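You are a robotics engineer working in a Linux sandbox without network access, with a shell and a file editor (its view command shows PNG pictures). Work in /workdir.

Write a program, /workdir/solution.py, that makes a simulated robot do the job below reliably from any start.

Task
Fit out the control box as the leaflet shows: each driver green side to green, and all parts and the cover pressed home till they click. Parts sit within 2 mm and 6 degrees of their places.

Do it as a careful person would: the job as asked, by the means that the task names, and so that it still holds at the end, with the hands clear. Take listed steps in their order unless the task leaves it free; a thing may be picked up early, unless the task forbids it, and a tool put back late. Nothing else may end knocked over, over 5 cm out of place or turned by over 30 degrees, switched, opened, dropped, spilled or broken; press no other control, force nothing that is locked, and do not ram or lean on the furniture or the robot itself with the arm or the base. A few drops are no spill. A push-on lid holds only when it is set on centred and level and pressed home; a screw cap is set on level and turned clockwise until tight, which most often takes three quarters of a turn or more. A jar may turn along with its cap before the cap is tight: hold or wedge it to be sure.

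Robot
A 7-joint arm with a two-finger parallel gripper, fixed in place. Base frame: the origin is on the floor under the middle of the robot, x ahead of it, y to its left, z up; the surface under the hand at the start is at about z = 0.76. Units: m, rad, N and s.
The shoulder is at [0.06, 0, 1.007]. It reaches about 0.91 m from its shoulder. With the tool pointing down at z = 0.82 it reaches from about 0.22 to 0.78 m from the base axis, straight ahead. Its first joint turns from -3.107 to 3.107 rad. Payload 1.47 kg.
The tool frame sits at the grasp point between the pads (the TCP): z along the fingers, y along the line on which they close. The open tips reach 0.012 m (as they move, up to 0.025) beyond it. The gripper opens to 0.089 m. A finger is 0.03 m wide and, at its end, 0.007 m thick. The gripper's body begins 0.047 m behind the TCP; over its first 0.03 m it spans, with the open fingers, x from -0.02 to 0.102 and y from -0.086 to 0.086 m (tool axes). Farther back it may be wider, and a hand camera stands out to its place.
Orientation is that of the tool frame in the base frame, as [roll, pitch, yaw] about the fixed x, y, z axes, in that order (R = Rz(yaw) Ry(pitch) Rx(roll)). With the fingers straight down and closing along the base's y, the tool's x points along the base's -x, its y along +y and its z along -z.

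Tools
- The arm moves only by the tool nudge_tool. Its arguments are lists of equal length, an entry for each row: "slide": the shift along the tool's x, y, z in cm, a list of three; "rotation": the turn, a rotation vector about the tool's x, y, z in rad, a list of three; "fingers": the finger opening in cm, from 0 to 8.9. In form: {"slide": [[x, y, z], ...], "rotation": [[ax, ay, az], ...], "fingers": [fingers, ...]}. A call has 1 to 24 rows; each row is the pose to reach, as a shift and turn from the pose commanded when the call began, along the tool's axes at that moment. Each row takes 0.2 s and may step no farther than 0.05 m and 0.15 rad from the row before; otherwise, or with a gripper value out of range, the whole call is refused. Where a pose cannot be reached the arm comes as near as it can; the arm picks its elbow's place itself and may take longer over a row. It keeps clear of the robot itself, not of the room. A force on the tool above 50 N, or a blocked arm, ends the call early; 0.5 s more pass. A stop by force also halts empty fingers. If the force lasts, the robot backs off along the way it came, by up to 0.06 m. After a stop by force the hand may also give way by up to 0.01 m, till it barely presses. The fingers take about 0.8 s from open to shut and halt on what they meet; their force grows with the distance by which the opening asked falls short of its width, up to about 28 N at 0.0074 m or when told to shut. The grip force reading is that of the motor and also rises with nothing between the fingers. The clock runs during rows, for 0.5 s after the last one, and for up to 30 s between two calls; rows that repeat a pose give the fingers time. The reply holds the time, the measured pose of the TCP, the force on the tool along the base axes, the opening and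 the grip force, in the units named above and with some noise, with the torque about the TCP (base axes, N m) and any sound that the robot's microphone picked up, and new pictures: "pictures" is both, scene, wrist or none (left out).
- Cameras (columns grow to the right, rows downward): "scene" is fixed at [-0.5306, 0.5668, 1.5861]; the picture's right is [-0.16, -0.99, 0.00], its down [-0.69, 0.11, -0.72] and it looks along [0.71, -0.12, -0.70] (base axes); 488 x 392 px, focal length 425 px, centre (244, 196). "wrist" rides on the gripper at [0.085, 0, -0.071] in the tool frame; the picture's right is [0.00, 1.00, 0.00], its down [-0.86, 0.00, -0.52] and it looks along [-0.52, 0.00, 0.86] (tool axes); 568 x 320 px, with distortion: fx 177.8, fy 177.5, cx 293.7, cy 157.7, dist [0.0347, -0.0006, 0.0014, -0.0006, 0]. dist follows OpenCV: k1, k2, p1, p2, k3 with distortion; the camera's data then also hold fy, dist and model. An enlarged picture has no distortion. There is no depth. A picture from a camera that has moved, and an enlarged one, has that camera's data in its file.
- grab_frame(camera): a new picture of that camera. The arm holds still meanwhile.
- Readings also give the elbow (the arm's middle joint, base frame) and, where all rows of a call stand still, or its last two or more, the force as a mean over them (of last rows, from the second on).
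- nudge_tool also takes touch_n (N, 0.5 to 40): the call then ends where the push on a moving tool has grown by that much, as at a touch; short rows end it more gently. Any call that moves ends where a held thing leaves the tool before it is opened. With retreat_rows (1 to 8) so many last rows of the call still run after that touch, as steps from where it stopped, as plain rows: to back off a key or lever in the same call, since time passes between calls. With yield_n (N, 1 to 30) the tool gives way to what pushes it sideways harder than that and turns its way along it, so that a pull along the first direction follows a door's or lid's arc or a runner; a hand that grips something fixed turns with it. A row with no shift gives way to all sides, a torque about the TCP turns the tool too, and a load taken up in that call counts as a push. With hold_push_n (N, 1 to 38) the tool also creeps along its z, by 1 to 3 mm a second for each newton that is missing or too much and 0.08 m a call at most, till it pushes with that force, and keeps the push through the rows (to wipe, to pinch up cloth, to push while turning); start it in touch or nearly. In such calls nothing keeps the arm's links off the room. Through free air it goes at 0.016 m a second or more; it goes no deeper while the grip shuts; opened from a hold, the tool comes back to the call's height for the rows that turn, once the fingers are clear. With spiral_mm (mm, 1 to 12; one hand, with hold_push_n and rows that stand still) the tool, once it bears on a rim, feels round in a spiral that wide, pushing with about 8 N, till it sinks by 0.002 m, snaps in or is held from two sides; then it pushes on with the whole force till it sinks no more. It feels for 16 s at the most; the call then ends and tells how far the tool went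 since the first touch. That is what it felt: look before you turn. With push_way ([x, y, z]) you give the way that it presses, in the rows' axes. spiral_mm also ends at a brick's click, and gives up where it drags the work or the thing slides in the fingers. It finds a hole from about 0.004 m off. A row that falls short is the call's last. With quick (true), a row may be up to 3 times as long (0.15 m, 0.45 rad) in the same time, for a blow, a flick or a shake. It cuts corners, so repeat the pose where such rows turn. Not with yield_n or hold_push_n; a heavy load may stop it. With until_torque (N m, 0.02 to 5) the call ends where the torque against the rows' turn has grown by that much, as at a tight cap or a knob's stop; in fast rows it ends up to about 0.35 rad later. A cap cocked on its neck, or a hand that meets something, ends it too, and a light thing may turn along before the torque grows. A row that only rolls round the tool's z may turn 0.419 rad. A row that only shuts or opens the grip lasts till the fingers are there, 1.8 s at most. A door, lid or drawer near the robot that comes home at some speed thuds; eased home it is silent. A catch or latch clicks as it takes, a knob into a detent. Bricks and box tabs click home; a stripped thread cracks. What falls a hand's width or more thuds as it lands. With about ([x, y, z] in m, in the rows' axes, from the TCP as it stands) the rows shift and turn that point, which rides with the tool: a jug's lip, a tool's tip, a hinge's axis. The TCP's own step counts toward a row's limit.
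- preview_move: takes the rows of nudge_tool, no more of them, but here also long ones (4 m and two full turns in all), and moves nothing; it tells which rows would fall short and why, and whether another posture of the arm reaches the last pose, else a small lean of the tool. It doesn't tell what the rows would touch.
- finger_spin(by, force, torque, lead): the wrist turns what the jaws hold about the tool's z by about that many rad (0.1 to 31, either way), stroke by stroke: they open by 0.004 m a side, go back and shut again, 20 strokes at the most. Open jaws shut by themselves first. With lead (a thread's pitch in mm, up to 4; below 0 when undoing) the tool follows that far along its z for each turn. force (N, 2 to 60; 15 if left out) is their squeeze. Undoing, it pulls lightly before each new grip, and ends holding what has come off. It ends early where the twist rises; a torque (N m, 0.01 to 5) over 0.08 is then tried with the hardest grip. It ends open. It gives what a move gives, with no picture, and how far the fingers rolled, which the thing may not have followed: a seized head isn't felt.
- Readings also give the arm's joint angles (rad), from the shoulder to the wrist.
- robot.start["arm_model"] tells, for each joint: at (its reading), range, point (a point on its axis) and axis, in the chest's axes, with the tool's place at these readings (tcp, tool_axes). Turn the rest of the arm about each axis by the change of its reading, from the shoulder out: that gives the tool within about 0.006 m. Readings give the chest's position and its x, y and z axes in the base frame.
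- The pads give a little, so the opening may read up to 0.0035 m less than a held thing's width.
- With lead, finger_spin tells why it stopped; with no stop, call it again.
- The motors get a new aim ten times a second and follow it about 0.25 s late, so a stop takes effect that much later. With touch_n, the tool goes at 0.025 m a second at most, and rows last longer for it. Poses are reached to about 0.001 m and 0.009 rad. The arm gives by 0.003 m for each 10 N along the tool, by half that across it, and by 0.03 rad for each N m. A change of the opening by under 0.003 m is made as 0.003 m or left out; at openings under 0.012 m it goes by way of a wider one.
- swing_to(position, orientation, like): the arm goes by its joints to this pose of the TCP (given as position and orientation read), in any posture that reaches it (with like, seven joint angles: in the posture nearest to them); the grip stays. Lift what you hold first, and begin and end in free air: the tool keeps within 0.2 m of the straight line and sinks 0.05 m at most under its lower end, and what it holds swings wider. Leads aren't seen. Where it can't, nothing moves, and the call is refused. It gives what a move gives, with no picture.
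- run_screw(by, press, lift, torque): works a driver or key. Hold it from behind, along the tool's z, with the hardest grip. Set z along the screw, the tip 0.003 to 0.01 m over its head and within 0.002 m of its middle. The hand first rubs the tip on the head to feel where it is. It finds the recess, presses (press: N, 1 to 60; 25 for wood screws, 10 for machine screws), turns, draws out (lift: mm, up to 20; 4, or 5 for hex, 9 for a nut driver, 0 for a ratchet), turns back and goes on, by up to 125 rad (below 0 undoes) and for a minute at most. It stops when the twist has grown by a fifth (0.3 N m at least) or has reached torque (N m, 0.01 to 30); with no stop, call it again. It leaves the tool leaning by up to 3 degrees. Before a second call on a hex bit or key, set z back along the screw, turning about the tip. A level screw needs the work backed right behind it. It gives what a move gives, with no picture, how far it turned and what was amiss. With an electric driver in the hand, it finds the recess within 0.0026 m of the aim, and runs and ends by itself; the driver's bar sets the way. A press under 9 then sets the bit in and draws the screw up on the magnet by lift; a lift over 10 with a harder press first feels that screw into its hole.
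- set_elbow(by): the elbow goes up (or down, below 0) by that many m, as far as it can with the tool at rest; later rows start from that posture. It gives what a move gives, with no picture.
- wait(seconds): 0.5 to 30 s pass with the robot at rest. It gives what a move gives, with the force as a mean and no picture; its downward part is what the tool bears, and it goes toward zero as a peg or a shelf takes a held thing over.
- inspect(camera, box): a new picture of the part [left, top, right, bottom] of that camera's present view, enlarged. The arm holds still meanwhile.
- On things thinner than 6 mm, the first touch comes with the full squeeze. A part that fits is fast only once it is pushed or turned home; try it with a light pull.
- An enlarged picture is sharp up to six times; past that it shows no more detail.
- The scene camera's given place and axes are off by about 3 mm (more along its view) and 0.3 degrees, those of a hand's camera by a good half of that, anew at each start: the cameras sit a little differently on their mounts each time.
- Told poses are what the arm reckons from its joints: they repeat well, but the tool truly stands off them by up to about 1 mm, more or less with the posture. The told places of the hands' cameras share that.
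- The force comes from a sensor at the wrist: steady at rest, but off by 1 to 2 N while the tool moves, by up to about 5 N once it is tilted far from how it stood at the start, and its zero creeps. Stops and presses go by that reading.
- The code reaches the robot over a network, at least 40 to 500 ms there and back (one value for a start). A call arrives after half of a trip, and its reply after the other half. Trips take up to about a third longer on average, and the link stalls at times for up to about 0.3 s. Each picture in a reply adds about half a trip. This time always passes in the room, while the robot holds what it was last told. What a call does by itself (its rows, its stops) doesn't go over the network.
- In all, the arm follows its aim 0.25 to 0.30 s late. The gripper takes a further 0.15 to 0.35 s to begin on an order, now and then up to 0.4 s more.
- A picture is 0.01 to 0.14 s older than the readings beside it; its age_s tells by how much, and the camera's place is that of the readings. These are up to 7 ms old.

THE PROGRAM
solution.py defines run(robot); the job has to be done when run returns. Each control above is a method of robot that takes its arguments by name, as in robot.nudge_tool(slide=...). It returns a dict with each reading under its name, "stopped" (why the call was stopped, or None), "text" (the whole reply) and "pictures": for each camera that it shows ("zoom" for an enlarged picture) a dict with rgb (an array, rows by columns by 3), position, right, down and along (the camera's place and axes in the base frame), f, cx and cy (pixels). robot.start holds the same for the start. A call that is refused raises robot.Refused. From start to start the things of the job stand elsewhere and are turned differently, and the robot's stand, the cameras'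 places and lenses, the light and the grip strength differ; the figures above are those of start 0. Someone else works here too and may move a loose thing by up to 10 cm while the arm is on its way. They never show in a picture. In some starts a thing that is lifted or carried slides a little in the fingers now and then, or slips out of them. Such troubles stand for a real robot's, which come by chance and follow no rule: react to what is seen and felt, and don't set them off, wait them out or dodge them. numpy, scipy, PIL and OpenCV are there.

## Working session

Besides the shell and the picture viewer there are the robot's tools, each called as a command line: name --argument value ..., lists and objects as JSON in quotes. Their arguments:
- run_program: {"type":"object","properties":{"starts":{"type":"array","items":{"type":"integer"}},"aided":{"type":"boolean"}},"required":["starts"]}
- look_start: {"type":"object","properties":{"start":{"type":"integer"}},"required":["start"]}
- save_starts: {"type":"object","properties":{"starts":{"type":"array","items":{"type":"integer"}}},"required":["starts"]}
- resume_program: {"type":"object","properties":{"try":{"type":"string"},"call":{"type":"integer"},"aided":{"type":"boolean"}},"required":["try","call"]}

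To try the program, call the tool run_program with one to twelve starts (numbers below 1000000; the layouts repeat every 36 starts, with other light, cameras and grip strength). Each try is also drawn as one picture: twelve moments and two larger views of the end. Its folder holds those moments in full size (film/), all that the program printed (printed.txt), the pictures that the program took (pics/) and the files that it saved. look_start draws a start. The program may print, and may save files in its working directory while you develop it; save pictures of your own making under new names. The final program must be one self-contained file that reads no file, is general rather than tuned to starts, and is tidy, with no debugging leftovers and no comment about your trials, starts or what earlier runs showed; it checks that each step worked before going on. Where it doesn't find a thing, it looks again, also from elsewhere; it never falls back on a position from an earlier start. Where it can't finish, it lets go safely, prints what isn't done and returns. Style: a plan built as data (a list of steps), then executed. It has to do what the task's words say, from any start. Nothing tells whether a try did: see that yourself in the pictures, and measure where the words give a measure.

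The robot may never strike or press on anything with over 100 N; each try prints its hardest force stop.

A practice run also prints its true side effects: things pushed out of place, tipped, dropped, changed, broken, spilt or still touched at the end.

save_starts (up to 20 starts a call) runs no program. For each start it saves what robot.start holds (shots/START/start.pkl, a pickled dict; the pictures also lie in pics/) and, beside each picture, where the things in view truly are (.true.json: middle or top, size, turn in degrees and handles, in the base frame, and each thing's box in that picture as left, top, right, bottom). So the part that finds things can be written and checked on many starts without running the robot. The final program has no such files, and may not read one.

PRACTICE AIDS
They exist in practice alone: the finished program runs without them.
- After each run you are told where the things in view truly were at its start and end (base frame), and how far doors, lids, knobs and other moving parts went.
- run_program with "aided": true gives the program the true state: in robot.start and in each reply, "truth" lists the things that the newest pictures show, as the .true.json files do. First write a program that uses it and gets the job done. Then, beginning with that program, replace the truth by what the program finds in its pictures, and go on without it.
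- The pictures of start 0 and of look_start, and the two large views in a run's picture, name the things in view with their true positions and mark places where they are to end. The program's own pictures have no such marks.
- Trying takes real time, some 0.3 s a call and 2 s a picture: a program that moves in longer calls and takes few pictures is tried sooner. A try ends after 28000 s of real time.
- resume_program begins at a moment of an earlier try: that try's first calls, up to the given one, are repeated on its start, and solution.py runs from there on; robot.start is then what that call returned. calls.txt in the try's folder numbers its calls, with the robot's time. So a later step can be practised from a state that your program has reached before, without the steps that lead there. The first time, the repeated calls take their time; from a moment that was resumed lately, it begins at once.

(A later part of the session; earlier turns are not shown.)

```bash
cd /workdir; cat src/c_vision.py
```

```text
# ---------------------------------------------------------------- pictures

# Each colour: middle and half width of its hue (degrees), then ranges of saturation and brightness.
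COLOURS = {
    "purple": (274, 22, 0.33, 2, 0.1, 2),
    "lilac": (276, 18, 0.16, 2, 0.55, 2),
    "red": (357, 11, 0.55, 2, 0.25, 2),
    "yellow": (51, 10, 0.5, 2, 0.5, 2),
    "blue": (219, 16, 0.45, 2, 0.15, 2),
    "green": (120, 34, 0.42, 2, 0.2, 2),
    "teal": (178, 16, 0.5, 2, 0.3, 2),
    "board": (150, 24, 0.4, 2, 0.06, 0.5),
    "black": (0, 200, -1, 0.5, -1, 0.36),
    "dark": (0, 200, -1, 2, -1, 0.17),
    "white": (0, 200, -1, 0.27, 0.45, 2),
    "smoke": (24, 30, 0.1, 0.58, 0.2, 0.62),
    "tan": (25, 9, 0.53, 0.9, 0.35, 2),
    "pink": (332, 26, 0.12, 0.5, 0.35, 2),
}
# What else a colour may look like, in deep shade or in glare.
GUISES = {"black": "dark", "purple": "lilac"}
# Colours close to the bench's: ranges of hue and richness, counted from the wood nearby.
NEAR_WOOD = {"wood": (-9, 8, -0.18, 0.13), "orange": (-13, 14, 0.11, 2), "brass": (8, 38, -0.4, 0.15)}


def within(value, low, high, blur):
    return np.clip(np.minimum(value - low, high - value) / (2 * blur) + 0.5, 0, 1)


def camera_pose(picture):
    pose = shift(1000 * np.array(picture["position"]))
    pose[:3, :3] = Rotation.from_matrix(np.array([picture[k] for k in ("right", "down", "along")]).T).as_matrix()
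    return pose


class View:
    """A picture without distortion, with the camera's pose and the things known to be in its way."""

    def __init__(self, picture, told, mount, gain, others=()):
        self.told, self.pose, self.others = told, told @ mount, others
        self.focal, self.centre = picture["f"], np.array([picture["cx"], picture["cy"]]) - 0.5
        self.rgb = cv2.GaussianBlur(picture["rgb"] * np.float32(gain / 255), (0, 0), 0.7)
        self.tones = np.sqrt(self.rgb)
        hue, self.saturation, self.brightness = cv2.split(cv2.cvtColor(self.rgb, cv2.COLOR_RGB2HSV))
        self.hue = hue - 18 * (self.brightness - 0.7)
        self.richness = self.saturation + 0.3 * self.brightness
        self.maps = {}

    @property
    def eye(self):
        return self.pose[:3, 3]

    def colour(self, name):
        """For each pixel, from 0 to 1, how well it fits a colour."""
        if name not in self.maps:
            self.maps[name] = self.classify(name)
        return self.maps[name]

    def beyond_wood(self, values, usual):
        """How far the values lie above those of the wood around each pixel."""
        tan = self.colour("tan") * (np.abs(self.richness - 0.89) < 0.11)
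        return values - (cv2.blur(values * tan, (151, 151)) + 0.03 * usual) / (cv2.blur(tan, (151, 151)) + 0.03)

    def classify(self, name):
        if name == "ground":
            return np.maximum(self.colour("wood"), self.colour("pink"))
        if name in NEAR_WOOD:
            hue = self.beyond_wood(self.hue, 25)
            richness = self.beyond_wood(self.richness, 0.88)
            return (within(hue, *NEAR_WOOD[name][:2], 2.5) * within(richness, *NEAR_WOOD[name][2:], 0.04)
                    * (1 - self.colour("dark")))
        middle, half, *ranges = COLOURS[name]
        fits = (within(wrap(self.hue - middle, 360), -half, half, 3) * within(self.saturation, *ranges[:2], 0.06)
                * within(self.brightness, *ranges[2:], 0.05))
        return np.maximum(fits, self.colour(GUISES[name])) if name in GUISES else fits

    def evidence(self, name):
        """For each pixel, how much it speaks for (1) or against (-1) a surface of that colour."""
        if (name,) not in self.maps:
            other = (1 - self.colour("ground")) * (0.45 + 0.7 * self.colour("dark"))
            self.maps[name,] = np.maximum(2 * self.colour(name), other) - 1
        return self.maps[name,]

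    def project(self, points):
        seen = (points - self.eye) @ self.pose[:3, :3]
        return seen[..., :2] / np.maximum(seen[..., 2:], 1e-3) * self.focal + self.centre

    def rays(self, pixels):
        slopes = (np.asarray(pixels) - self.centre) / self.focal
        return np.concatenate([slopes, np.ones_like(slopes[..., :1])], -1) @ self.pose[:3, :3].T

    def on_plane(self, pixels, height):
        rays = self.rays(pixels)
        return self.eye + rays * (height - self.eye[2]) / rays[..., 2:]

    def shows(self, points):
        pixels = self.project(points)
        return ((pixels > 2) & (pixels < np.array(self.rgb.shape[1::-1]) - 3)).all(-1)

    def outline(self, shape, pose):
        """A picture that is 1 within a thing's outline, and a little beyond."""
        hull = cv2.convexHull(np.int32(np.clip(self.project(carry(pose, shape.corners)), -9999, 9999)))
        return cv2.polylines(cv2.fillConvexPoly(np.zeros_like(self.hue), hull, 1.0), [hull], True, 1.0, 4)

    def uncovered(self, name):
        """A colour where it doesn't belong to one of the known things."""
        known = [self.outline(shape, pose) for shape, pose in self.others if name in shape.colours]
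        return self.colour(name) * (1 - np.max(known + [np.zeros_like(self.hue)], 0))

    def sample(self, image, points):
        """The image's values where a table of points is seen; 0 outside the picture."""
        pixels = self.project(points).astype(np.float32)
        return cv2.remap(image, pixels[..., 0], pixels[..., 1], cv2.INTER_LINEAR)


# ---------------------------------------------------------------- fitting shapes to pictures

Matches = namedtuple("Matches", "points normals offsets weights")


def depth_of(things, eye, rays):
    """Distance, in ray lengths, to the nearest of some (shape, pose) pairs."""
    hits = [shape.cast(carry(inverse(pose), eye), rays @ pose[:3, :3])[0] for shape, pose in things]
    return np.min(hits + [np.full(len(rays), np.inf)], 0)


def visible_edges(view, shape, pose):
    """Points on the edges in sight: place, direction, normal, and the colours on both sides."""
    eye = carry(inverse(pose), view.eye)
    rays = shape.edge_points - eye
    normals = np.cross(shape.edge_ways, unit(rays))
    keep = np.flatnonzero(view.shows(carry(pose, shape.edge_points)) & (np.linalg.norm(normals, axis=1) > 0.3))
    keep = keep[shape.cast(eye, rays[keep])[0] > 0.9997]
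    rays, normals, ways = rays[keep], unit(normals[keep]), shape.edge_ways[keep]
    colours, faces, clear = [], [], True
    for side in (-0.25, 0.25):
        _, block, face = shape.cast(eye, rays + side * normals)
        colours.append(np.where(block < 0, -1, shape.colour[block]))
        faces.append(face)
        clear &= depth_of(view.others, view.eye, (rays + 3 * side * normals) @ pose[:3, :3].T) > 1
    keep = clear & ((colours[0] != colours[1]) | ((faces[0] != faces[1]) & (colours[0] >= 0)))
    return (carry(pose, eye + rays[keep]), ways[keep] @ pose[:3, :3].T, normals[keep] @ pose[:3, :3].T,
            colours[0][keep], colours[1][keep])


def match_edges(view, shape, pose, reach):
    """How far, across each edge in sight, the best fitting edge of the picture lies."""
    points, ways, normals, before, after = visible_edges(view, shape, pose)
    if not len(points):
        return Matches(points, normals, np.zeros(0), np.zeros(0))
    pixel = np.linalg.norm(points.mean(0) - view.eye) / view.focal
    step = max(pixel / 2, reach / 14)
    count = max(int(reach / step), 2)
    offsets = np.arange(-count - 5, count + 6) * step
    lines = points[:, None] + offsets[:, None] * normals[:, None]
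    tones = sum(view.sample(view.tones, lines + k * pixel * ways[:, None]) for k in (-2, 0, 2)) / 3
    slope = np.linalg.norm(tones[:, 5:-3] - tones[:, 3:-5], axis=2)
    fits = np.array([view.sample(view.colour(name), lines) for name in shape.colours])
    rows = np.arange(len(points))
    one, other = fits[before, rows], fits[after, rows]
    one, other = np.where(before[:, None] < 0, 1 - other, one), np.where(after[:, None] < 0, 1 - one, other)
    agree = (0.3 + np.maximum(one[:, :-10], one[:, 2:-8])) * (0.3 + np.maximum(other[:, 10:], other[:, 8:-2])) / 1.69
    left, middle, right = slope[:, :-2], slope[:, 1:-1], slope[:, 2:]
    quality = ((middle >= left) & (middle >= right)) * middle / (middle + 0.03) * agree
    best = (quality * np.exp(-(offsets[5:-5] / max(reach, 2 * step)) ** 2)).argmax(1)
    left, middle, right = left[rows, best], middle[rows, best], right[rows, best]
    found = offsets[best + 5] + step * np.clip((right - left) / (2 * (2 * middle - left - right) + 1e-6), -1, 1)
    return Matches(points, normals, found, quality[rows, best] * np.where(before == after, 0.4, 1))


def motion_rows(matches, frame):
    """How each match's offset changes with a small shift and turn along and about a frame's axes."""
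    normals = matches.normals @ frame[:3, :3]
    return np.c_[normals, np.cross(carry(inverse(frame), matches.points), normals)]


def robust_step(rows, offsets, weights, scale, slack, drift):
    """The small motion that best explains the offsets, held back by a prior of the given slack."""
    step, prior = np.zeros(rows.shape[1]), 1 / np.asarray(slack, float) ** 2
    for _ in range(5):
        trust = weights / (1 + ((offsets - rows @ step) / scale) ** 2) / (4 * scale) ** 2
        step = np.linalg.solve((rows.T * trust) @ rows + np.diag(prior), (rows.T * trust) @ offsets - prior * drift)
    return step


def moved(pose, step):
    return pose @ shift(step[:3]) @ turn(step[3:])


FREE = (20, 20, 20, 0.5, 0.5, 0.5)
RESTING = (20, 20, 0.5, 1e-4, 1e-4, 0.5)
FLAT = (20, 20, 0.01, 1e-4, 1e-4, 0.5)


def fit(shape, pose, views, reaches, slack=FREE, level=False):
    """The pose near the given one at which the shape's edges lie on those of the pictures.

    The slack says how freely it may shift and turn, in its own axes or else in the room's.
    """
    drift = np.zeros(6)
    for reach in reaches:
        matches = Matches(*map(np.concatenate, zip(*[match_edges(v, shape, pose, reach) for v in views])))
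        frame = shift(carry(pose, shape.middle)) if level else pose @ shift(shape.middle)
        step = robust_step(motion_rows(matches, frame), matches.offsets, matches.weights, reach / 3, slack, drift)
        pose, drift = moved(frame, step) @ inverse(frame) @ pose, drift + step
    return pose


def support(shape, pose, views, reach=0.6):
    """How well, from 0 to 1, the pictures bear out the shape's edges."""
    matches = Matches(*map(np.concatenate, zip(*[match_edges(v, shape, pose, reach) for v in views])))
    return (matches.weights * np.exp(-(matches.offsets / (0.7 * reach)) ** 2)).sum() / (len(matches.weights) + 10)


def facing(eye, point):
    """A frame at a point with its z away from the eye."""
    frame = shift(point)
    along = unit(point - eye)
    across = unit(np.cross(along, X if abs(along[0]) < 0.9 else Y))
    frame[:3, :3] = np.array([across, np.cross(along, across), along]).T
    return frame


def square(count, pitch):
    steps = (np.arange(count) - (count - 1) / 2) * pitch
    return sheet(steps, steps, 0)


def colour_score(shape, pose, view):
    """The evidence for the shape's colours, summed over its outline, per mm squared."""
    pitch = shape.radius / 16
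    points = carry(facing(view.eye, carry(pose, shape.middle)), square(34, pitch))
    rays = (points - view.eye).reshape(-1, 3)
    hit, block, _ = shape.cast(carry(inverse(pose), view.eye), rays @ pose[:3, :3])
    seen = np.flatnonzero(np.isfinite(hit) & view.shows(view.eye + rays))
    values = np.array([view.sample(view.evidence(name), points).ravel() for name in shape.colours])
    return values[shape.colour[block[seen]], seen].sum() * pitch ** 2


@lru_cache(None)
def portraits(shape):
    """Small pictures of a shape's colours from all round, and the frames that they were drawn in."""
    k = np.arange(200) + 0.5
    up = 1 - k / 100
    ways = np.c_[np.sqrt(1 - up ** 2) * np.cos(2.4 * k), np.sqrt(1 - up ** 2) * np.sin(2.4 * k), up]
    frames, pictures = [], []
    for eye in shape.middle + 175 * ways:
        frames.append(facing(eye, shape.middle))
        _, block, _ = shape.cast(eye, carry(frames[-1], square(48, shape.radius / 24)).reshape(-1, 3) - eye)
        colours = np.where(block < 0, -1, shape.colour[block]).reshape(24, 2, 24, 2)
        pictures.append([(colours == c).mean((1, 3)) for c in range(len(shape.colours))])
    return frames, np.array(pictures, np.float32).reshape(len(frames), -1)


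def rough_poses(shape, view, near, count):
    """The unlike poses, near a point, in which the shape's colours fit the picture best."""
    frames, pictures = portraits(shape)
    pitch, slide = shape.radius / 12, 8
    maps = [cv2.GaussianBlur(view.evidence(name), (0, 0), 1.2) for name in shape.colours]
    found = []
    for roll in np.arange(36) * np.pi / 18:
        frame = facing(view.eye, near) @ turn(roll * Z)
        patch = np.array([view.sample(m, carry(frame, square(24 + 2 * slide, pitch))) for m in maps])
        windows = sliding_window_view(patch, (24, 24), (1, 2)).transpose(1, 2, 0, 3, 4)
        scores = pictures @ windows.reshape(-1, pictures.shape[1]).T
        for k in np.argsort(-scores.max(1))[:12]:
            offset = (np.array(divmod(scores[k].argmax(), 2 * slide + 1)) - slide) * pitch
            found.append((scores[k].max(), frame @ shift([*offset, 0]) @ inverse(frames[k])))
    poses = []
    for _, pose in sorted(found, key=lambda f: -f[0]):
        if len(poses) < count and all(np.trace(pose[:3, :3].T @ p[:3, :3]) < 2.85 for p in poses):
            poses.append(pose)
    return poses


def share_of_colour(shape, pose, view, colour):
    """How much of the colour seen around a shape lies within its outline."""
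    points = carry(facing(view.eye, carry(pose, shape.middle)), square(50, shape.radius / 16))
    rays = (points - view.eye).reshape(-1, 3)
    seen = view.sample(view.uncovered(colour), points).ravel()
    return seen[np.isfinite(depth_of([(shape, pose)], view.eye, rays))].sum() / (seen.sum() + 10)


def find_pose(shape, views, near, things, expected):
    """How well the pictures show a loose part near a point, among known things, and its pose."""
    def along_sight(pose, view, floor):
        way = unit(carry(pose, shape.middle) - view.eye)
        return shift(way * (floor - shape.lowest(pose)) / way[2]) @ pose

    def rated(pose, slack, bonus, give=1.5):
        pose = fit(shape, pose, views, (2.5, 1.8, 1.2, 0.8), slack, level=True)
        corners = carry(pose, shape.corners)
        sunk = np.clip((surface(things, corners) - corners[:, 2]).max() - give, 0, 5)
        return bonus * support(shape, pose, views) - 0.04 * sunk, pose

    def tried(pose, view):
        floor = surface(things, carry(pose, [shape.middle]))[0]
        rest = along_sight(shape.settled(pose, shape.lowest(pose)), view, floor)
        return [rated(pose, FREE, 1), rated(rest, RESTING, 1.15)]

    results = [rated(pose, RESTING, 1.5, PIN + 1.5) for pose in expected]
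    lowest = surface(things, near + square(3, 12).reshape(-1, 3)).min()
    for view in views:
        for pose in rough_poses(shape, view, near, 4):
            poses = [along_sight(pose, view, lowest + rise) for rise in (0, 3, 6, 10, 15, 20, 26)]
            results += tried(max(poses, key=lambda p: sum(colour_score(shape, p, v) for v in views)), view)
    dice = np.random.default_rng(0)
    for k in range(24):
        results.sort(key=lambda result: -result[0])
        pose = results[k % 3][1]
        pose = shift(dice.normal(0, (0.8, 0.8, 2))) @ turn_about(carry(pose, shape.middle), dice.normal(0, 0.1, 3)) @ pose
        results += tried(pose, views[k % 2])
    return max(results, key=lambda result: result[0])


def peaks(scores, spacing, count):
    """The indices of the highest points of a map, each some way from the others."""
    scores, found = scores.copy(), []
    for _ in range(count):
        i, j = np.unravel_index(scores.argmax(), scores.shape)
        found.append((i, j))
        scores[max(i - spacing, 0):i + spacing + 1, max(j - spacing, 0):j + spacing + 1] = -np.inf
    return found


def standing_poses(shape, view, grid, count):
    """The likeliest poses of a big thing on the bench, within a grid of points 4 mm apart."""
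    raised = grid + Z * 0.75 * shape.hi[:, 2].max()
    maps = [view.sample(view.evidence(name), raised) for name in shape.colours]
    maps.append(0.5 * view.sample(view.colour("ground") - 0.5, grid))
    margin, eye = int(shape.radius / 4) + 2, 3000 * Z
    maps = [np.pad(m, margin) for m in maps]
    yaws, scores = np.arange(72) * np.pi / 36, []
    for yaw in yaws:
        points = carry(turn(-yaw * Z), square(2 * margin + 1, 4))
        block = shape.cast(eye, points.reshape(-1, 3) - eye)[1].reshape(points.shape[:2])
        colours = np.where(block < 0, len(shape.colours), shape.colour[block])
        colours[np.linalg.norm(points, axis=2) > 4 * margin] = -1
        scores.append(sum(cv2.matchTemplate(m, np.float32(colours == k), cv2.TM_CCORR) for k, m in enumerate(maps)))
    scores, grid_yaw = np.array(scores), heading(grid[1, 0] - grid[0, 0])
    return [shift(grid[i, j]) @ turn(Z * (grid_yaw + yaws[scores[:, i, j].argmax()]))
            for i, j in peaks(scores.max(0), 15, count)]


def spots(view, colour, grid):
    """Part-sized patches of a colour within a grid of points 2 mm apart, as (score, place) pairs."""
    seen = view.sample(view.uncovered(colour), grid)
    _, patch, sizes, _ = cv2.connectedComponentsWithStats(cv2.dilate(np.uint8(seen > 0.5), np.ones((2, 2))))
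    seen[(patch > 0) & (sizes[patch, 2:4].max(2) > 22)] *= 0.2
    radii = 2 * np.linalg.norm(square(29, 1), axis=2)
    ring = within(radii, 19, 27, 1)
    scores = (cv2.filter2D(seen, -1, 4 * within(radii, -9, 13, 4))
              * (0.15 + cv2.filter2D(view.sample(view.colour("ground"), grid), -1, ring / ring.sum()) ** 2))
    scores *= scores >= cv2.dilate(scores, np.ones((5, 5)))
    return [(scores[p], grid[p]) for p in peaks(scores, 9, 6) if scores[p] > 8]


def front_edge(view):
    """A frame on the bench's front edge, x pointing into the bench, and the edge's contrast."""
    chroma = view.saturation * within(view.hue, 10, 40, 3)
    lines = sheet(np.arange(250, 760, 4), np.arange(-450, 451, 10), BENCH)
    found = []
    for angle in np.radians(np.arange(-80, 81)):
        points = carry(turn(angle * Z), lines)
        values, seen = view.sample(chroma, points), view.shows(points)
        step = ((values[3:] - values[:-3]) * (seen[3:] & seen[:-3])).mean(1)
        found.append((step.max(), angle, 256 + 4 * step.argmax()))
    contrast, angle, distance = max(found)
    return turn(angle * Z) @ shift([distance, 0, BENCH]), contrast


def calibrate(shape, pose, views):
    """The error of the camera's mount, found together with the pose of a thing on the bench."""
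    mount, drift = np.eye(4), np.zeros(12)
    slack = FLAT + (2, 2, 3, 0.004, 0.004, 0.004)
    for reach in (5, 4, 3, 2, 1.5, 1, 0.8, 0.6):
        rows, offsets, weights = [], [], []
        for view in views:
            view.pose = view.told @ mount
            matches = match_edges(view, shape, pose, reach)
            rows.append(np.c_[motion_rows(matches, pose), -motion_rows(matches, view.pose)])
            offsets.append(matches.offsets)
            weights.append(matches.weights / 4)
        step = robust_step(*map(np.concatenate, (rows, offsets, weights)), reach / 3, slack, drift)
        pose, mount, drift = moved(pose, step[:6]), moved(mount, step[6:]), drift + step
    return pose, mount
```

```bash
cd /workdir; cat src/d_arm.py
```

```text
# ---------------------------------------------------------------- the arm

CAMERA = np.array([85.0, 0.0, -71.0])
TIP = np.array([0.0, 0.0, 24.7])
WRIST = np.array([0.0, 0.0, -247.0])
WRIST_OFFSET = 76.0
REACH = 645.0
PALM_SLOPE = 0.75  # Rays that point farther down in the picture than this meet the hand's body.
NOTHING = np.zeros((0, 3))


def tool_axes(yaw, tilt=0.0):
    """Fingers down, the camera toward `yaw`; a positive tilt raises the camera."""
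    return turn(Z * (yaw + np.pi)) @ turn(Y * tilt) @ np.diag([-1.0, 1, -1, 1])


def tool_at(point, axes, anchor=TIP):
    """The pose with these axes that has a point of the tool at a point of the room."""
    return shift(point - carry(axes, anchor)) @ axes


def tilt_of(pose):
    return np.arccos(np.clip(-pose[2, 2], -1, 1))


def finger_points(opening):
    """Points on the outline of the fingers' ends."""
    tips = lattice(np.linspace(-15, 15, 9), opening / 2 + np.array([0, 3.5, 7]), [TIP[2]])
    backs = [lattice(np.linspace(-15, 15, count), [opening / 2 + thick], [z]) for z, thick, count in ((14, 8, 7), (0, 15, 3))]
    one = np.concatenate([tips, *backs])
    return np.r_[one, one * [1, -1, 1]]


def swept_points(opening):
    """Points around the space that the fingers' ends pass through as they shut."""
    ys = np.linspace(-1, 1, 13)
    sides = [lattice([-15, 15], ys * (opening / 2 + thick), [z]) for z, thick in ((20, 7.3), (14, 8), (7, 11), (0, 15))]
    return np.concatenate([lattice(np.linspace(-15, 15, 11), ys * (opening / 2 + 7), [TIP[2]]), *sides])


def fingers_shape(opening):
    half = opening / 2
    return Shape([block for side in (-1, 1) for block in (
        (-15, 15, side * half, side * (half + 7), -30, TIP[2], "black"),
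        (-15, 15, side * half, side * (half + 15), -40, 5, "black"))], 50)


BODY_POINTS = np.concatenate([lattice([-15, 15], [-55, 55], [-25]),
                              lattice([-22, 20, 60, 104], [-88, -45, 0, 45, 88], [-47]),
                              lattice([-60, 0, 100], [-65, 65], [-125]), lattice([-70, 70], [-70, 70], [-215])])


def glide(start, goal, spin=None, pace=30.0):
    """Poses that take the fingertips straight to the goal, turning by `spin` about the vertical."""
    if spin is None:
        spin = wrap(heading(goal[:3, 1]) - heading(start[:3, 1]))
    rest = turn_vector(inverse(start) @ turn(-spin * Z) @ goal)
    first, last = carry(start, TIP), carry(goal, TIP)
    angle = abs(spin) + np.linalg.norm(rest)
    count = int(max((np.linalg.norm(last - first) + 25 * angle) / pace, angle / 0.125)) + 1
    return [tool_at(first + s * (last - first), turn(s * spin * Z) @ axes_of(start) @ turn(s * rest))
            for s in np.arange(1, count + 1) / count]


class Arm:
    """The robot's controls in mm, with the newest readings."""

    def __init__(self, robot):
        self.robot = robot
        start = robot.start
        model, chest = start["arm_model"], np.array(start["chest axes"])
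        self.hinges = 1000 * (start["chest position"] + model["point"] @ chest), model["axis"] @ chest
        self.shoulder = self.hinges[0][1]
        self.opening = 89.0
        self.clicks = 0
        self.read(start)
        self.first_pose, self.first_joints = self.pose, self.joints
        self.lens = start["pictures"]["wrist"]
        self.camera = inverse(self.pose) @ camera_pose(self.lens)
        self.mount, self.gain = np.eye(4), 1.0

    def read(self, reply):
        self.pose = shift(1000 * np.array(reply["position"]))
        self.pose[:3, :3] = Rotation.from_euler("xyz", reply["orientation"]).as_matrix()
        self.aim = self.pose
        self.tip = carry(self.pose, TIP)
        self.joints = np.array(reply["joint angles"])
        self.width = 1000 * reply["gripper_width"]
        self.force = np.array(reply.get("mean force", reply["contact_force"]))
        self.clicks += bool(re.search("heard:.*(snap|click)", reply["text"]))
        return reply["stopped"]

    def look(self, point=None, size=0.0, others=()):
        """A picture of the wrist camera: all of it, or `size` mm high around a point."""
        half = middle = whole = np.array(self.lens["rgb"].shape[1::-1]) / 2
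        if point is not None:
            seen = carry(inverse(self.pose @ self.camera), point)
            slope = np.clip(seen[:2] / max(seen[2], 1), -2, 2)
            bulge = 1 + self.lens["dist"][0] * slope @ slope
            half = whole * np.clip(size * self.lens["f"] / max(seen[2], 1) / (2 * whole[1]), 0.15, 1)
            middle = np.clip((self.lens["cx"], self.lens["cy"]) + self.lens["f"] * bulge * slope, half, 2 * whole - half)
        reply = self.robot.inspect(camera="wrist", box=[int(v) for v in (*(middle - half), *(middle + half))])
        return View(reply["pictures"]["zoom"], self.pose @ self.camera, self.mount, self.gain, others)

    def set_gain(self):
        """Make the bench's wood look as bright as the colour classes expect."""
        view = self.look()
        wood = view.brightness[view.colour("tan") > 0.5]
        if len(wood) > 3000:
            self.gain *= 0.66 / np.median(wood)

    def nudge(self, poses, pressing=False, **options):
        """One call's rows; tells whether a force that was to be expected ended it."""
        steps = [inverse(self.aim) @ pose for pose in poses]
        stopped = self.read(self.robot.nudge_tool(
            slide=[(s[:3, 3] / 10).tolist() for s in steps], rotation=[turn_vector(s).tolist() for s in steps],
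            fingers=[self.opening / 10] * len(steps), **options))
        miss = inverse(poses[-1]) @ self.pose
        if stopped and not ((pressing or options) and "force" in stopped):
            raise Trouble(stopped.split(";")[0])
        if not stopped and max(np.linalg.norm(miss[:3, 3]), 80 * np.linalg.norm(turn_vector(miss))) > 40:
            raise Trouble("the arm fell short")
        # The joints move in small steps, so after a short move the aim is a better guide than the reading.
        if not stopped and np.linalg.norm(miss[:3, 3]) < 1.2 and np.linalg.norm(steps[-1][:3, 3]) < 40:
            self.aim = moved(poses[-1], 0.3 * np.r_[miss[:3, 3], turn_vector(miss)])
        return bool(stopped)

    def follow(self, poses, **options):
        """Go through the poses; tells whether a force that was to be expected ended it."""
        poses = [self.within_reach(pose) for pose in list(poses) + poses[-1:] * 2]
        while poses:
            rows = [row for a, b in zip([self.aim] + poses, poses[:30]) for row in glide(a, b, pace=45)] + poses[30:]
            count = 20 if len(rows) > 24 else 24
            if self.nudge(rows[:count], **options):
                return True
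            poses = rows[count:]
        return False

    def move(self, goal, pace=30.0):
        self.follow(glide(self.aim, goal, pace=pace))

    def rise(self, by):
        self.move(shift(by * Z) @ self.aim, pace=15)

    def rise_to(self, height):
        if self.tip[2] < BENCH + height:
            self.move(shift(Z * (BENCH + height - self.tip[2])) @ self.aim)

    def lift_elbow(self):
        self.read(self.robot.set_elbow(by=0.2))

    def grip(self, opening):
        self.opening = opening
        self.follow([self.aim] * 2)

    def feel(self, goal, force=3.0):
        """Go straight to the goal, slower toward the end; tells whether a touch came first."""
        length = np.linalg.norm(goal[:3, 3] - self.aim[:3, 3])
        near = shift(unit(self.aim[:3, 3] - goal[:3, 3]) * min(length, 7)) @ goal
        return self.follow(glide(self.aim, near, pace=3.5) + glide(near, goal, pace=1.2), touch_n=force)

    def bear_down(self, upright, zero):
        """Push a little harder, with the tool as it stood and no side force; tells whether the force limit ended it."""
        lever, force = self.tip - self.shoulder, self.force - zero
        inward = unit(lever * [1, 1, 0]) * lever[2] / gap(self.tip, self.shoulder) * (force[2] > 2)
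        righting = turn_about(carry(self.aim, TIP), 0.5 * turn_vector(upright @ inverse(self.pose)))
        goal = shift((2.5 if force[2] < 38 else 1.2) * (inward - Z) + 0.15 * force * [1, 1, 0]) @ righting @ self.aim
        stopped = self.follow([goal], pressing=True)
        self.aim = self.pose if stopped else goal
        return stopped

    def press(self, limit, travel, balk=None):
        """Press down from a touch till it clicks, then ease off. Tells whether it did, and how far the tool sank.

        It also ends at the force `limit`, after `travel` mm, or at the force `balk` if nothing gives.
        """
        upright, zero, clicks = self.pose, self.force * [1, 1, 0], self.clicks
        stopped, top = self.bear_down(upright, zero), self.tip[2]
        for _ in range(40):
            sunk = top - self.tip[2]
            if stopped or self.clicks > clicks or np.linalg.norm(self.force) > limit or sunk > travel:
                break
            if balk and self.force[2] > balk and sunk < 0.55:
                break
            stopped = self.bear_down(upright, zero)
        sunk = top - self.tip[2]
        self.move(self.pose, pace=10)
        return self.clicks > clicks, sunk

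    # ------------------------------------------------------------ reach and posture

    def wrist(self, pose):
        """Where the wrist joint would be, counted from the shoulder, and how far the tool would be twisted on it."""
        lever = carry(pose, WRIST) - self.shoulder
        x, y, _ = (unit(lever * [1, 1, 0]) - 0.45 * Z) @ pose[:3, :3]
        twist = np.arctan2(y, x)
        return lever - WRIST_OFFSET * pose[:3, :3] @ level(twist), twist

    def within_reach(self, pose):
        """The pose, drawn level toward the robot if the arm is too short for it."""
        lever = self.wrist(pose)[0]
        excess = np.hypot(*lever[:2]) - np.sqrt(max(REACH ** 2 - lever[2] ** 2, 0))
        return shift(-max(excess, 0) * unit(lever * [1, 1, 0])) @ pose

    def strain(self, pose):
        """A cost for stretching the arm and twisting the wrist; over 100 where it can't be done."""
        lever, twist = self.wrist(pose)
        slack = REACH - np.linalg.norm(lever)
        return max(31 - slack, 0) / 12 + 100 * max(3 - slack, 0) + 0.08 * twist ** 2 + 10 * max(abs(twist) - 2.5, 0)

    def spin_to(self, goal):
        """The turn about the vertical that reaches the goal without running the wrist into its stop."""
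        (here, now), (there, then) = self.wrist(self.pose), self.wrist(goal)
        if abs(now + self.joints[6]) > 4.5:
            now -= 2 * np.pi * np.sign(now)
        return then - now + wrap(heading(there) - heading(here))

    def pose_at(self, joints):
        pose = self.first_pose
        for point, axis, angle in reversed(list(zip(*self.hinges, joints - self.first_joints))):
            pose = turn_about(point, angle * axis) @ pose
        return pose

    def untangle(self):
        """If the shoulder or the wrist has turned over, draw the hand back and up and set them right."""
        base, roll, bend = self.joints[[0, 4, 5]]
        bearing = heading(self.wrist(self.pose)[0])
        if abs(wrap(base - bearing)) < 1.7 and abs(roll) < (1.4 if bend < 0 else 2.7):
            return
        for reach, height in ((gap(self.tip, self.shoulder) - 30, 100), (430, 300)):
            point = self.shoulder * [1, 1, 0] + reach * level(heading(self.tip - self.shoulder))
            with suppress(Trouble):
                self.move(tool_at(point + Z * max(BENCH + height, self.tip[2]), axes_of(self.pose)))
        usual = np.array([bearing, 0.1, 0, 1.4, 0, 1.64, 0])
        for joints in np.linspace(self.joints, usual, 2 + int(np.abs(usual - self.joints).max() / 0.4))[1:]:
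            pose = self.pose_at(joints)
            if self.read(self.robot.swing_to(position=(pose[:3, 3] / 1000).tolist(), like=joints.tolist(),
                                             orientation=Rotation.from_matrix(pose[:3, :3]).as_euler("xyz").tolist())):
                raise Trouble("the arm was stopped")
```

```bash
cd /workdir; cat src/e_room.py
```

```text
# ---------------------------------------------------------------- the bench and what is on it

def bench_grid(edge, pitch, height, depths):
    """Points on the stretch of bench where the things of the job may lie."""
    return carry(edge, sheet(np.arange(*depths, pitch), np.arange(-800, 800, pitch), height))


class Room:
    """What is known of the bench, and how to move over it without touching anything."""

    def __init__(self, arm):
        self.arm = arm
        self.edge = None
        self.poses = {}
        self.clamps = []
        self.fitted = []
        self.views = []
        self.details = []
        self.emptied = []
        self.doubted = []
        self.carried, self.load = None, NOTHING
        self.stale = False

    def parts(self):
        """The parts in the box, as (shape, pose) pairs."""
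        return [(part.shape, self.poses[BOX] @ part.seat) for part in self.fitted]

    def things(self):
        return [thing for thing in self.poses.items() if thing[0] is not self.carried] + self.parts()

    def relief(self, middle):
        """A function for the height of what stands under points near a place, or within a margin of them."""
        heights = surface(self.things(), (middle + square(241, 1)).reshape(-1, 3)).reshape(241, 241)
        grown = [cv2.dilate(heights, np.ones((size, size))) for size in (1, 3, 5, 7)]
        return lambda points, margin=1: grown[margin][tuple(np.clip(points - middle + 120.5, 0, 240).astype(int).T[:2])].T

    def refit(self, shape, views):
        """Make a big thing's pose better with close pictures of a piece of it."""
        poses = self.poses[shape], fit(shape, self.poses[shape], views, (3, 2, 1.5, 1), (2, 2, 0.01, 1e-4, 1e-4, 0.02))
        self.poses[shape] = max(poses, key=lambda pose: support(shape, pose, views, 1))

    def remember(self, view, more=()):
        """Note which of a picture's rays end on the bench or on a known thing."""
        view.clear = cv2.erode(cv2.medianBlur(view.colour("ground"), 3), np.ones((2, 2)))
        for shape, pose in [*self.things(), *more]:
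            if shape is not TRAY:
                view.clear = np.maximum(view.clear, view.outline(shape, pose))
        view.clear[int(max(view.centre[1] + PALM_SLOPE * view.focal, 0)):] = 0
        return view

    def doubt(self, points, views, margin):
        """For each row of points, how many were never seen to be clear."""
        height = np.maximum(points[..., 2:] - BENCH - margin, 0)
        clear = (self.depth(points) < 12) | (height[..., 0] > 290)
        for view, share in product(views, (0, 0.5, 1)):
            column = points * [1, 1, 0] + Z * (BENCH + share * height)
            clear = np.maximum(clear, view.sample(view.clear, column))
        return np.clip(1.6 - 2 * clear, 0, 1).sum(1)

    def risk(self, points, views, margin):
        """For each row of points, how many are in doubt or come near a known thing."""
        flat = points.reshape(-1, 3)
        near = np.zeros(len(flat))
        for shape, pose in self.things() + self.clamps:
            local = carry(inverse(pose), flat)
            close = np.linalg.norm(local - shape.middle, axis=1) < shape.radius + margin
            near[close] = np.maximum(near[close], np.clip(1.5 - 1.5 * shape.distance(local[close]) / margin, 0, 2))
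        return 2 * near.reshape(points.shape[:2]).sum(1) + self.doubt(points, views, margin)

    def depth(self, points):
        """How far the points lie behind the bench's front edge."""
        return carry(inverse(self.edge), points)[..., 0]

    def body_risk(self, poses, extra=NOTHING):
        points = np.r_[BODY_POINTS, self.load, extra]
        return 2 * self.risk(np.array([carry(pose, points) for pose in poses]), self.views, 8)

    def best(self, poses, costs, extra=NOTHING):
        """The index of the pose that is easiest to reach and least likely to touch anything."""
        strains = np.array([self.arm.strain(pose) for pose in poses])
        if strains.min() > 100:
            raise NoRoom("out of reach")
        return (costs + np.where(strains > 100, np.inf, strains) + self.body_risk(poses, extra)).argmin()

    def aloft(self, pose, height, leeway, upright):
        """The pose raised to a height and shifted toward a lane well behind the edge; if asked, with the fingers down."""
        tip = carry(pose, TIP)
        tip += Z * max(BENCH + height - tip[2], 0) + np.clip(125 - self.depth(tip), *leeway) * self.edge[:3, 0]
        return tool_at(tip, turn(upright * turn_onto(pose[:3, 2], -Z)) @ axes_of(pose))

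    def route(self, up, over, spin, back, early, extra):
        """A way from one raised pose to another that climbs only where it must, and the cost of its climbing.

        It bends by `back` toward the robot, and makes the share `early` of its turn in its first half.
        """
        blend = [up] + glide(up, over, spin)
        middle = (carry(up, TIP) + carry(over, TIP)) / 2 - back * self.edge[:3, 0]
        via = tool_at(middle, axes_of(blend[int(early * (len(blend) - 1))]))
        first = wrap(heading(via[:3, 1]) - heading(up[:3, 1]) - early * spin) + early * spin
        way, lifts = [up] + glide(up, via, first) + glide(via, over, spin - first), np.arange(0, 280, 25)
        table = [[self.arm.within_reach(shift(lift * Z) @ pose) for lift in lifts] for pose in way]
        levels = np.array([(self.body_risk(row, extra) + lifts / 80).argmin() if risk > 0.3 else 0
                           for row, risk in zip(table, self.body_risk([row[0] for row in table], extra))])
        apart = np.abs(np.arange(len(way)) - np.arange(len(way))[:, None])
        levels = (levels - np.maximum(apart - 1, 0)).max(1)
        return [row[k] for row, k in zip(table, levels)], lifts[levels].mean() / (20 if self.carried else 50)

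    def sink(self, goal):
        """Come down to the goal warily, since somebody may have put a thing there."""
        if self.arm.follow(glide(self.arm.aim, goal, pace=10), touch_n=12):
            self.stale = True
            self.arm.rise(20)
            raise Trouble("something is in the way")

    def travel(self, goal):
        """Go to the goal by the lowest way that is clear; a load is kept over the bench, where it could be found again."""
        arm = self.arm
        arm.untangle()
        extra = lattice([-16, 16], np.array([-1, 1]) * (arm.width / 2 + 10), [TIP[2] + 6])
        hang = carry(goal, TIP)[2] - carry(goal, np.r_[extra, self.load])[:, 2].min()
        far, spin = gap(arm.tip, carry(goal, TIP)) > 70, arm.spin_to(goal)
        height = hang + (70 if far else 14)
        # Turning while the hand leans much can turn the wrist over.
        hazard = 6 * max(tilt_of(arm.pose) - 0.3, tilt_of(goal) - 0.3, 0) * min(abs(spin) + far, 1.5)
        leeways = {(0, 0): 0, (0, 75): -1.5, (-80, 75): -1.2, (-160, 75): -1} if far and self.carried else {(0, 0): 0}
        ways = product((0,) if self.carried else (0, 120), (0.5, 0, 1), leeways, {0, hazard > 0.3})
        least = np.inf
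        for cost, (back, early, leeway, upright) in sorted(
                (0.02 * w[0] + 0.3 * (w[1] != 0.5) + leeways[w[2]] - hazard * w[3], w) for w in ways):
            if cost < least - 0.2:
                ends = [self.aloft(pose, height, leeway, upright) for pose in (arm.aim, goal)]
                way, climb = self.route(*ends, spin, back, early, extra)
                up, over = (tool_at(carry(way[k], TIP), axes_of(pose)) for k, pose in ((0, arm.aim), (-1, goal)))
                way = glide(arm.aim, up, pace=20) + glide(up, way[0]) + way[1:-1] + glide(way[-1], over)
                descent = glide(over, goal, pace=20)
                twist = max(abs(arm.wrist(pose)[1]) for pose in way)
                cost += climb + self.body_risk(way + descent, extra).sum() + 10 * max(twist - 2.9, 0)
                if cost < least:
                    least, chosen = cost, way + [pose for pose in descent if carry(pose, TIP)[2] > BENCH + hang + 60]
        if chosen[-1][2, 3] - goal[2, 3] < 8:
            arm.follow(chosen + glide(chosen[-1], goal, pace=20))
        else:
            arm.follow(chosen)
            self.sink(goal)

    def stand_over(self, point, offsets, yaw=None, spins=(0, -0.5, 0.5, -1, 1, -1.5, 1.5, -2, 2), tilt=0.0, unlike=None):
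        """Go to where a point lies at one of some offsets in the tool's frame, to see it unlike from another eye."""
        bearing = heading(point - self.arm.shoulder)
        yaw = bearing if yaw is None else yaw
        poses, costs = [], []
        for offset, spin, lean, rise in product(offsets, spins, (0, 0.15, 0.3, 0.45, 0.6), (0, 40, 90)):
            axes = turn(-lean * level(bearing + np.pi / 2)) @ tool_axes(yaw + spin, tilt)
            poses.append(tool_at(point, axes, offset + Z * rise))
            costs.append(abs(spin) + 2 * lean + rise / 20)
            if unlike is not None:
                apart = np.linalg.norm(unit(carry(poses[-1], CAMERA) - point) - unit(unlike - point))
                costs[-1] += 20 * max(0.5 - apart, 0)
        fingers = finger_points(self.arm.width)[::4]
        pose = poses[self.best(poses, costs, fingers)]
        if self.body_risk([pose], fingers)[0] > 10:
            raise NoRoom("the hand has no room to look")
        self.travel(pose)

    # ------------------------------------------------------------ the big things

    def make_out(self, view):
        """Find the bench's front edge and, roughly, the big things in a wide picture; tells whether it shows them."""
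        edge, contrast = front_edge(view)
        grid, found = bench_grid(edge, 4, 0, (40, 330)), {}
        for shape in (BOX, COVER, TRAY):
            poses = [fit(shape, pose, [view], (8, 6, 4, 3), FLAT) for pose in standing_poses(shape, view, grid, 5)]
            found[shape] = max(poses, key=lambda pose: support(shape, pose, [view], 3) + colour_score(shape, pose, view) / 5e4)
        if contrast < 0.1 or support(BOX, found[BOX], [view], 3) < 0.1:
            return False
        if self.fitted and found[BOX][:3, 0] @ self.poses[BOX][:3, 0] < 0:
            found[BOX] = found[BOX] @ turn(np.pi * Z)
        grid = bench_grid(edge, 4, 28, (100, 520))
        teal = cv2.blur(view.sample(view.evidence("teal"), grid), (27, 25))
        self.clamps = [(CLAMP, shift(grid[p] - 28 * Z) @ axes_of(edge)) for p in peaks(teal, 30, 1) if teal[p] > 0.2]
        self.poses, self.edge = found, edge
        self.views = [self.remember(view)]
        return True

    def overview(self):
        """Look at the bench from high above, if need be from several sides."""
        arm = self.arm
        arm.untangle()
        for bearing in (0, 0.6, -0.6):
            arm.rise_to(300)
            goal = tool_at(590 * level(bearing) + Z * (BENCH + 520), tool_axes(bearing, 0.4), CAMERA)
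            arm.follow(glide(arm.aim, goal, arm.spin_to(goal)))
            arm.lift_elbow()
            arm.set_gain()
            if self.make_out(arm.look()):
                return
        raise Trouble("the control box is nowhere to be seen")

    def measure_box(self):
        """Fit the box from three sides, which also tells how the camera sits on the hand."""
        arm, middle = self.arm, carry(self.poses[BOX], BOX.middle)
        views = []
        for spin, tilt in ((0.9, 0), (0, 0.3), (-0.9, 0)):
            self.stand_over(middle, [(35, 0, 115)], heading(middle) + spin, (0, -0.3, 0.3, -0.6, 0.6), tilt)
            views.append(arm.look(middle, 165, self.parts()))
            self.views.append(self.remember(arm.look()))
        pose, mount = calibrate(BOX, self.poses[BOX], views)
        if min(support(BOX, pose, [view], 1) for view in views) < 0.2:
            raise Trouble("the box is not where it was seen")
        self.poses[BOX], arm.mount = pose, mount
        for view in self.views + self.details:
            view.pose = view.told @ mount
        trays = [fit(TRAY, self.poses[TRAY] @ turn(flip * Z), self.details, (5, 3, 2, 1.5), FLAT) for flip in (0, np.pi)]
        self.poses[TRAY] = max(trays, key=lambda tray: support(TRAY, tray, self.details, 1.5))

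    def locate(self, shape):
        """Find the box or the cover anew, since somebody may have moved it."""
        arm, near = self.arm, self.poses[shape][:3, 3] * [1, 1, 0] + Z * BENCH
        aside = np.array([60, 0, 30]) * (self.carried is COVER)
        self.stand_over(near, [aside + (45, 0, 250)])
        view = arm.look(near, 380)
        poses = [shift(near) @ turn(heading(self.poses[shape][:3, 0]) * Z)] + standing_poses(shape, view, near + square(64, 4), 2)
        poses = [fit(shape, pose, [view], (6, 4, 3, 2), FLAT) for pose in poses]
        pose = max(poses, key=lambda p: colour_score(shape, p, view))
        middle, views = carry(pose, shape.middle), []
        self.poses[shape] = pose
        for offset in ((70, 0, 130), (0, 30, 140)):
            self.stand_over(middle, [aside + offset])
            views.append(arm.look(middle, 200, self.parts() * (shape is BOX)))
        self.poses[shape] = fit(shape, pose, views, (4, 3, 2, 1.5, 1), FLAT)
        if support(shape, self.poses[shape], views, 1.5) < 0.15:
            self.stale = True
            raise Trouble("the box or its cover is not where it was seen")
        return self.poses[shape]

    # ------------------------------------------------------------ the loose parts

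    def scan(self, spot):
        """Two pictures from above that show the bench from front to back around a spot."""
        self.stand_over(spot, [(-20, 0, 345)], heading(self.edge[:3, 0]), (0,), 0.2)
        self.keep(self.arm.look())
        return [self.arm.look(spot + way * self.edge[:3, 0], 230, self.parts()) for way in (-85, 85)]

    def keep(self, view):
        """Add a wide picture to the first few and the last few."""
        self.views = self.views[:6] + self.views[6:][-3:] + [self.remember(view)]

    def survey(self, stations=(-60, 230), depths=(170,)):
        """Scan the bench at stations along its edge, counted from the box, and at depths behind the edge."""
        along = carry(inverse(self.edge), self.poses[BOX][:3, 3])[1]
        self.emptied, self.details = [], []
        for depth, station in product(depths, stations):
            spot = carry(self.edge, [depth, along + station, 0])
            if gap(spot, self.arm.shoulder) < 950:
                with suppress(NoRoom):
                    self.details += self.scan(spot)

    def doubts(self, place):
        """How often something near this place has proved not to be the part that was sought."""
        return sum(gap(place, other) < 30 for other in self.doubted)

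    def patches(self, colour, views, grid):
        """Patches of a colour as (score, place) pairs, with less weight on those that proved to be something else."""
        found = []
        for view in views:
            for score, place in spots(view, colour, grid):
                rise = surface(self.things(), place[None])[0] + 8 - place[2]
                place = place + (view.eye - place) * rise / (view.eye[2] - place[2])
                found.append((score * 0.3 ** self.doubts(place), place))
        return found

    def sightings(self, colour, near=None):
        """Where a colour shows, the likeliest first: in the survey, or else in a new scan around a point."""
        if near is None:
            found = [(score * np.interp(self.depth(place), (280, 360), (1, 0.4)), place)
                     for score, place in self.patches(colour, self.details, bench_grid(self.edge, 2, 8, (0, 560)))
                     if all(gap(place, other) > 16 for other in self.emptied)]
        else:
            spot = near * [1, 1, 0] + Z * BENCH
            found = self.patches(colour, self.scan(spot), spot + 8 * Z + square(160, 2))
            found = [(score / (50 + gap(place, near)), place) for score, place in found]
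        places = []
        for _, place in sorted(found, key=lambda spot: -spot[0]):
            if gap(place, self.arm.shoulder) < 880 and all(gap(place, other) > 16 for other in places):
                places.append(place)
        return places

    def close_look(self, colour, near):
        """Two close pictures of a part that should lie near a point, and the point made better."""
        arm = self.arm
        self.stand_over(near, [(60, 0, 100)], heading(near - arm.shoulder) + 1.3 * np.sin(2 * self.doubts(near)))
        self.keep(arm.look())
        found = self.patches(colour, [arm.look(near, 120, self.parts())], near + square(50, 2))
        if not found:
            return None, near
        near = max(found, key=lambda spot: spot[0] / (15 + gap(spot[1], near)))[1]
        first = arm.look(near, 80, self.parts())
        offsets = [(-10, 30, 100), (-10, -30, 100), (45, 85, 95), (45, -85, 95)]
        self.stand_over(near, offsets, heading(arm.pose[:3, 0]), (0, -0.4, 0.4), unlike=first.eye)
        return [first, arm.look(near, 80, self.parts())], near
```

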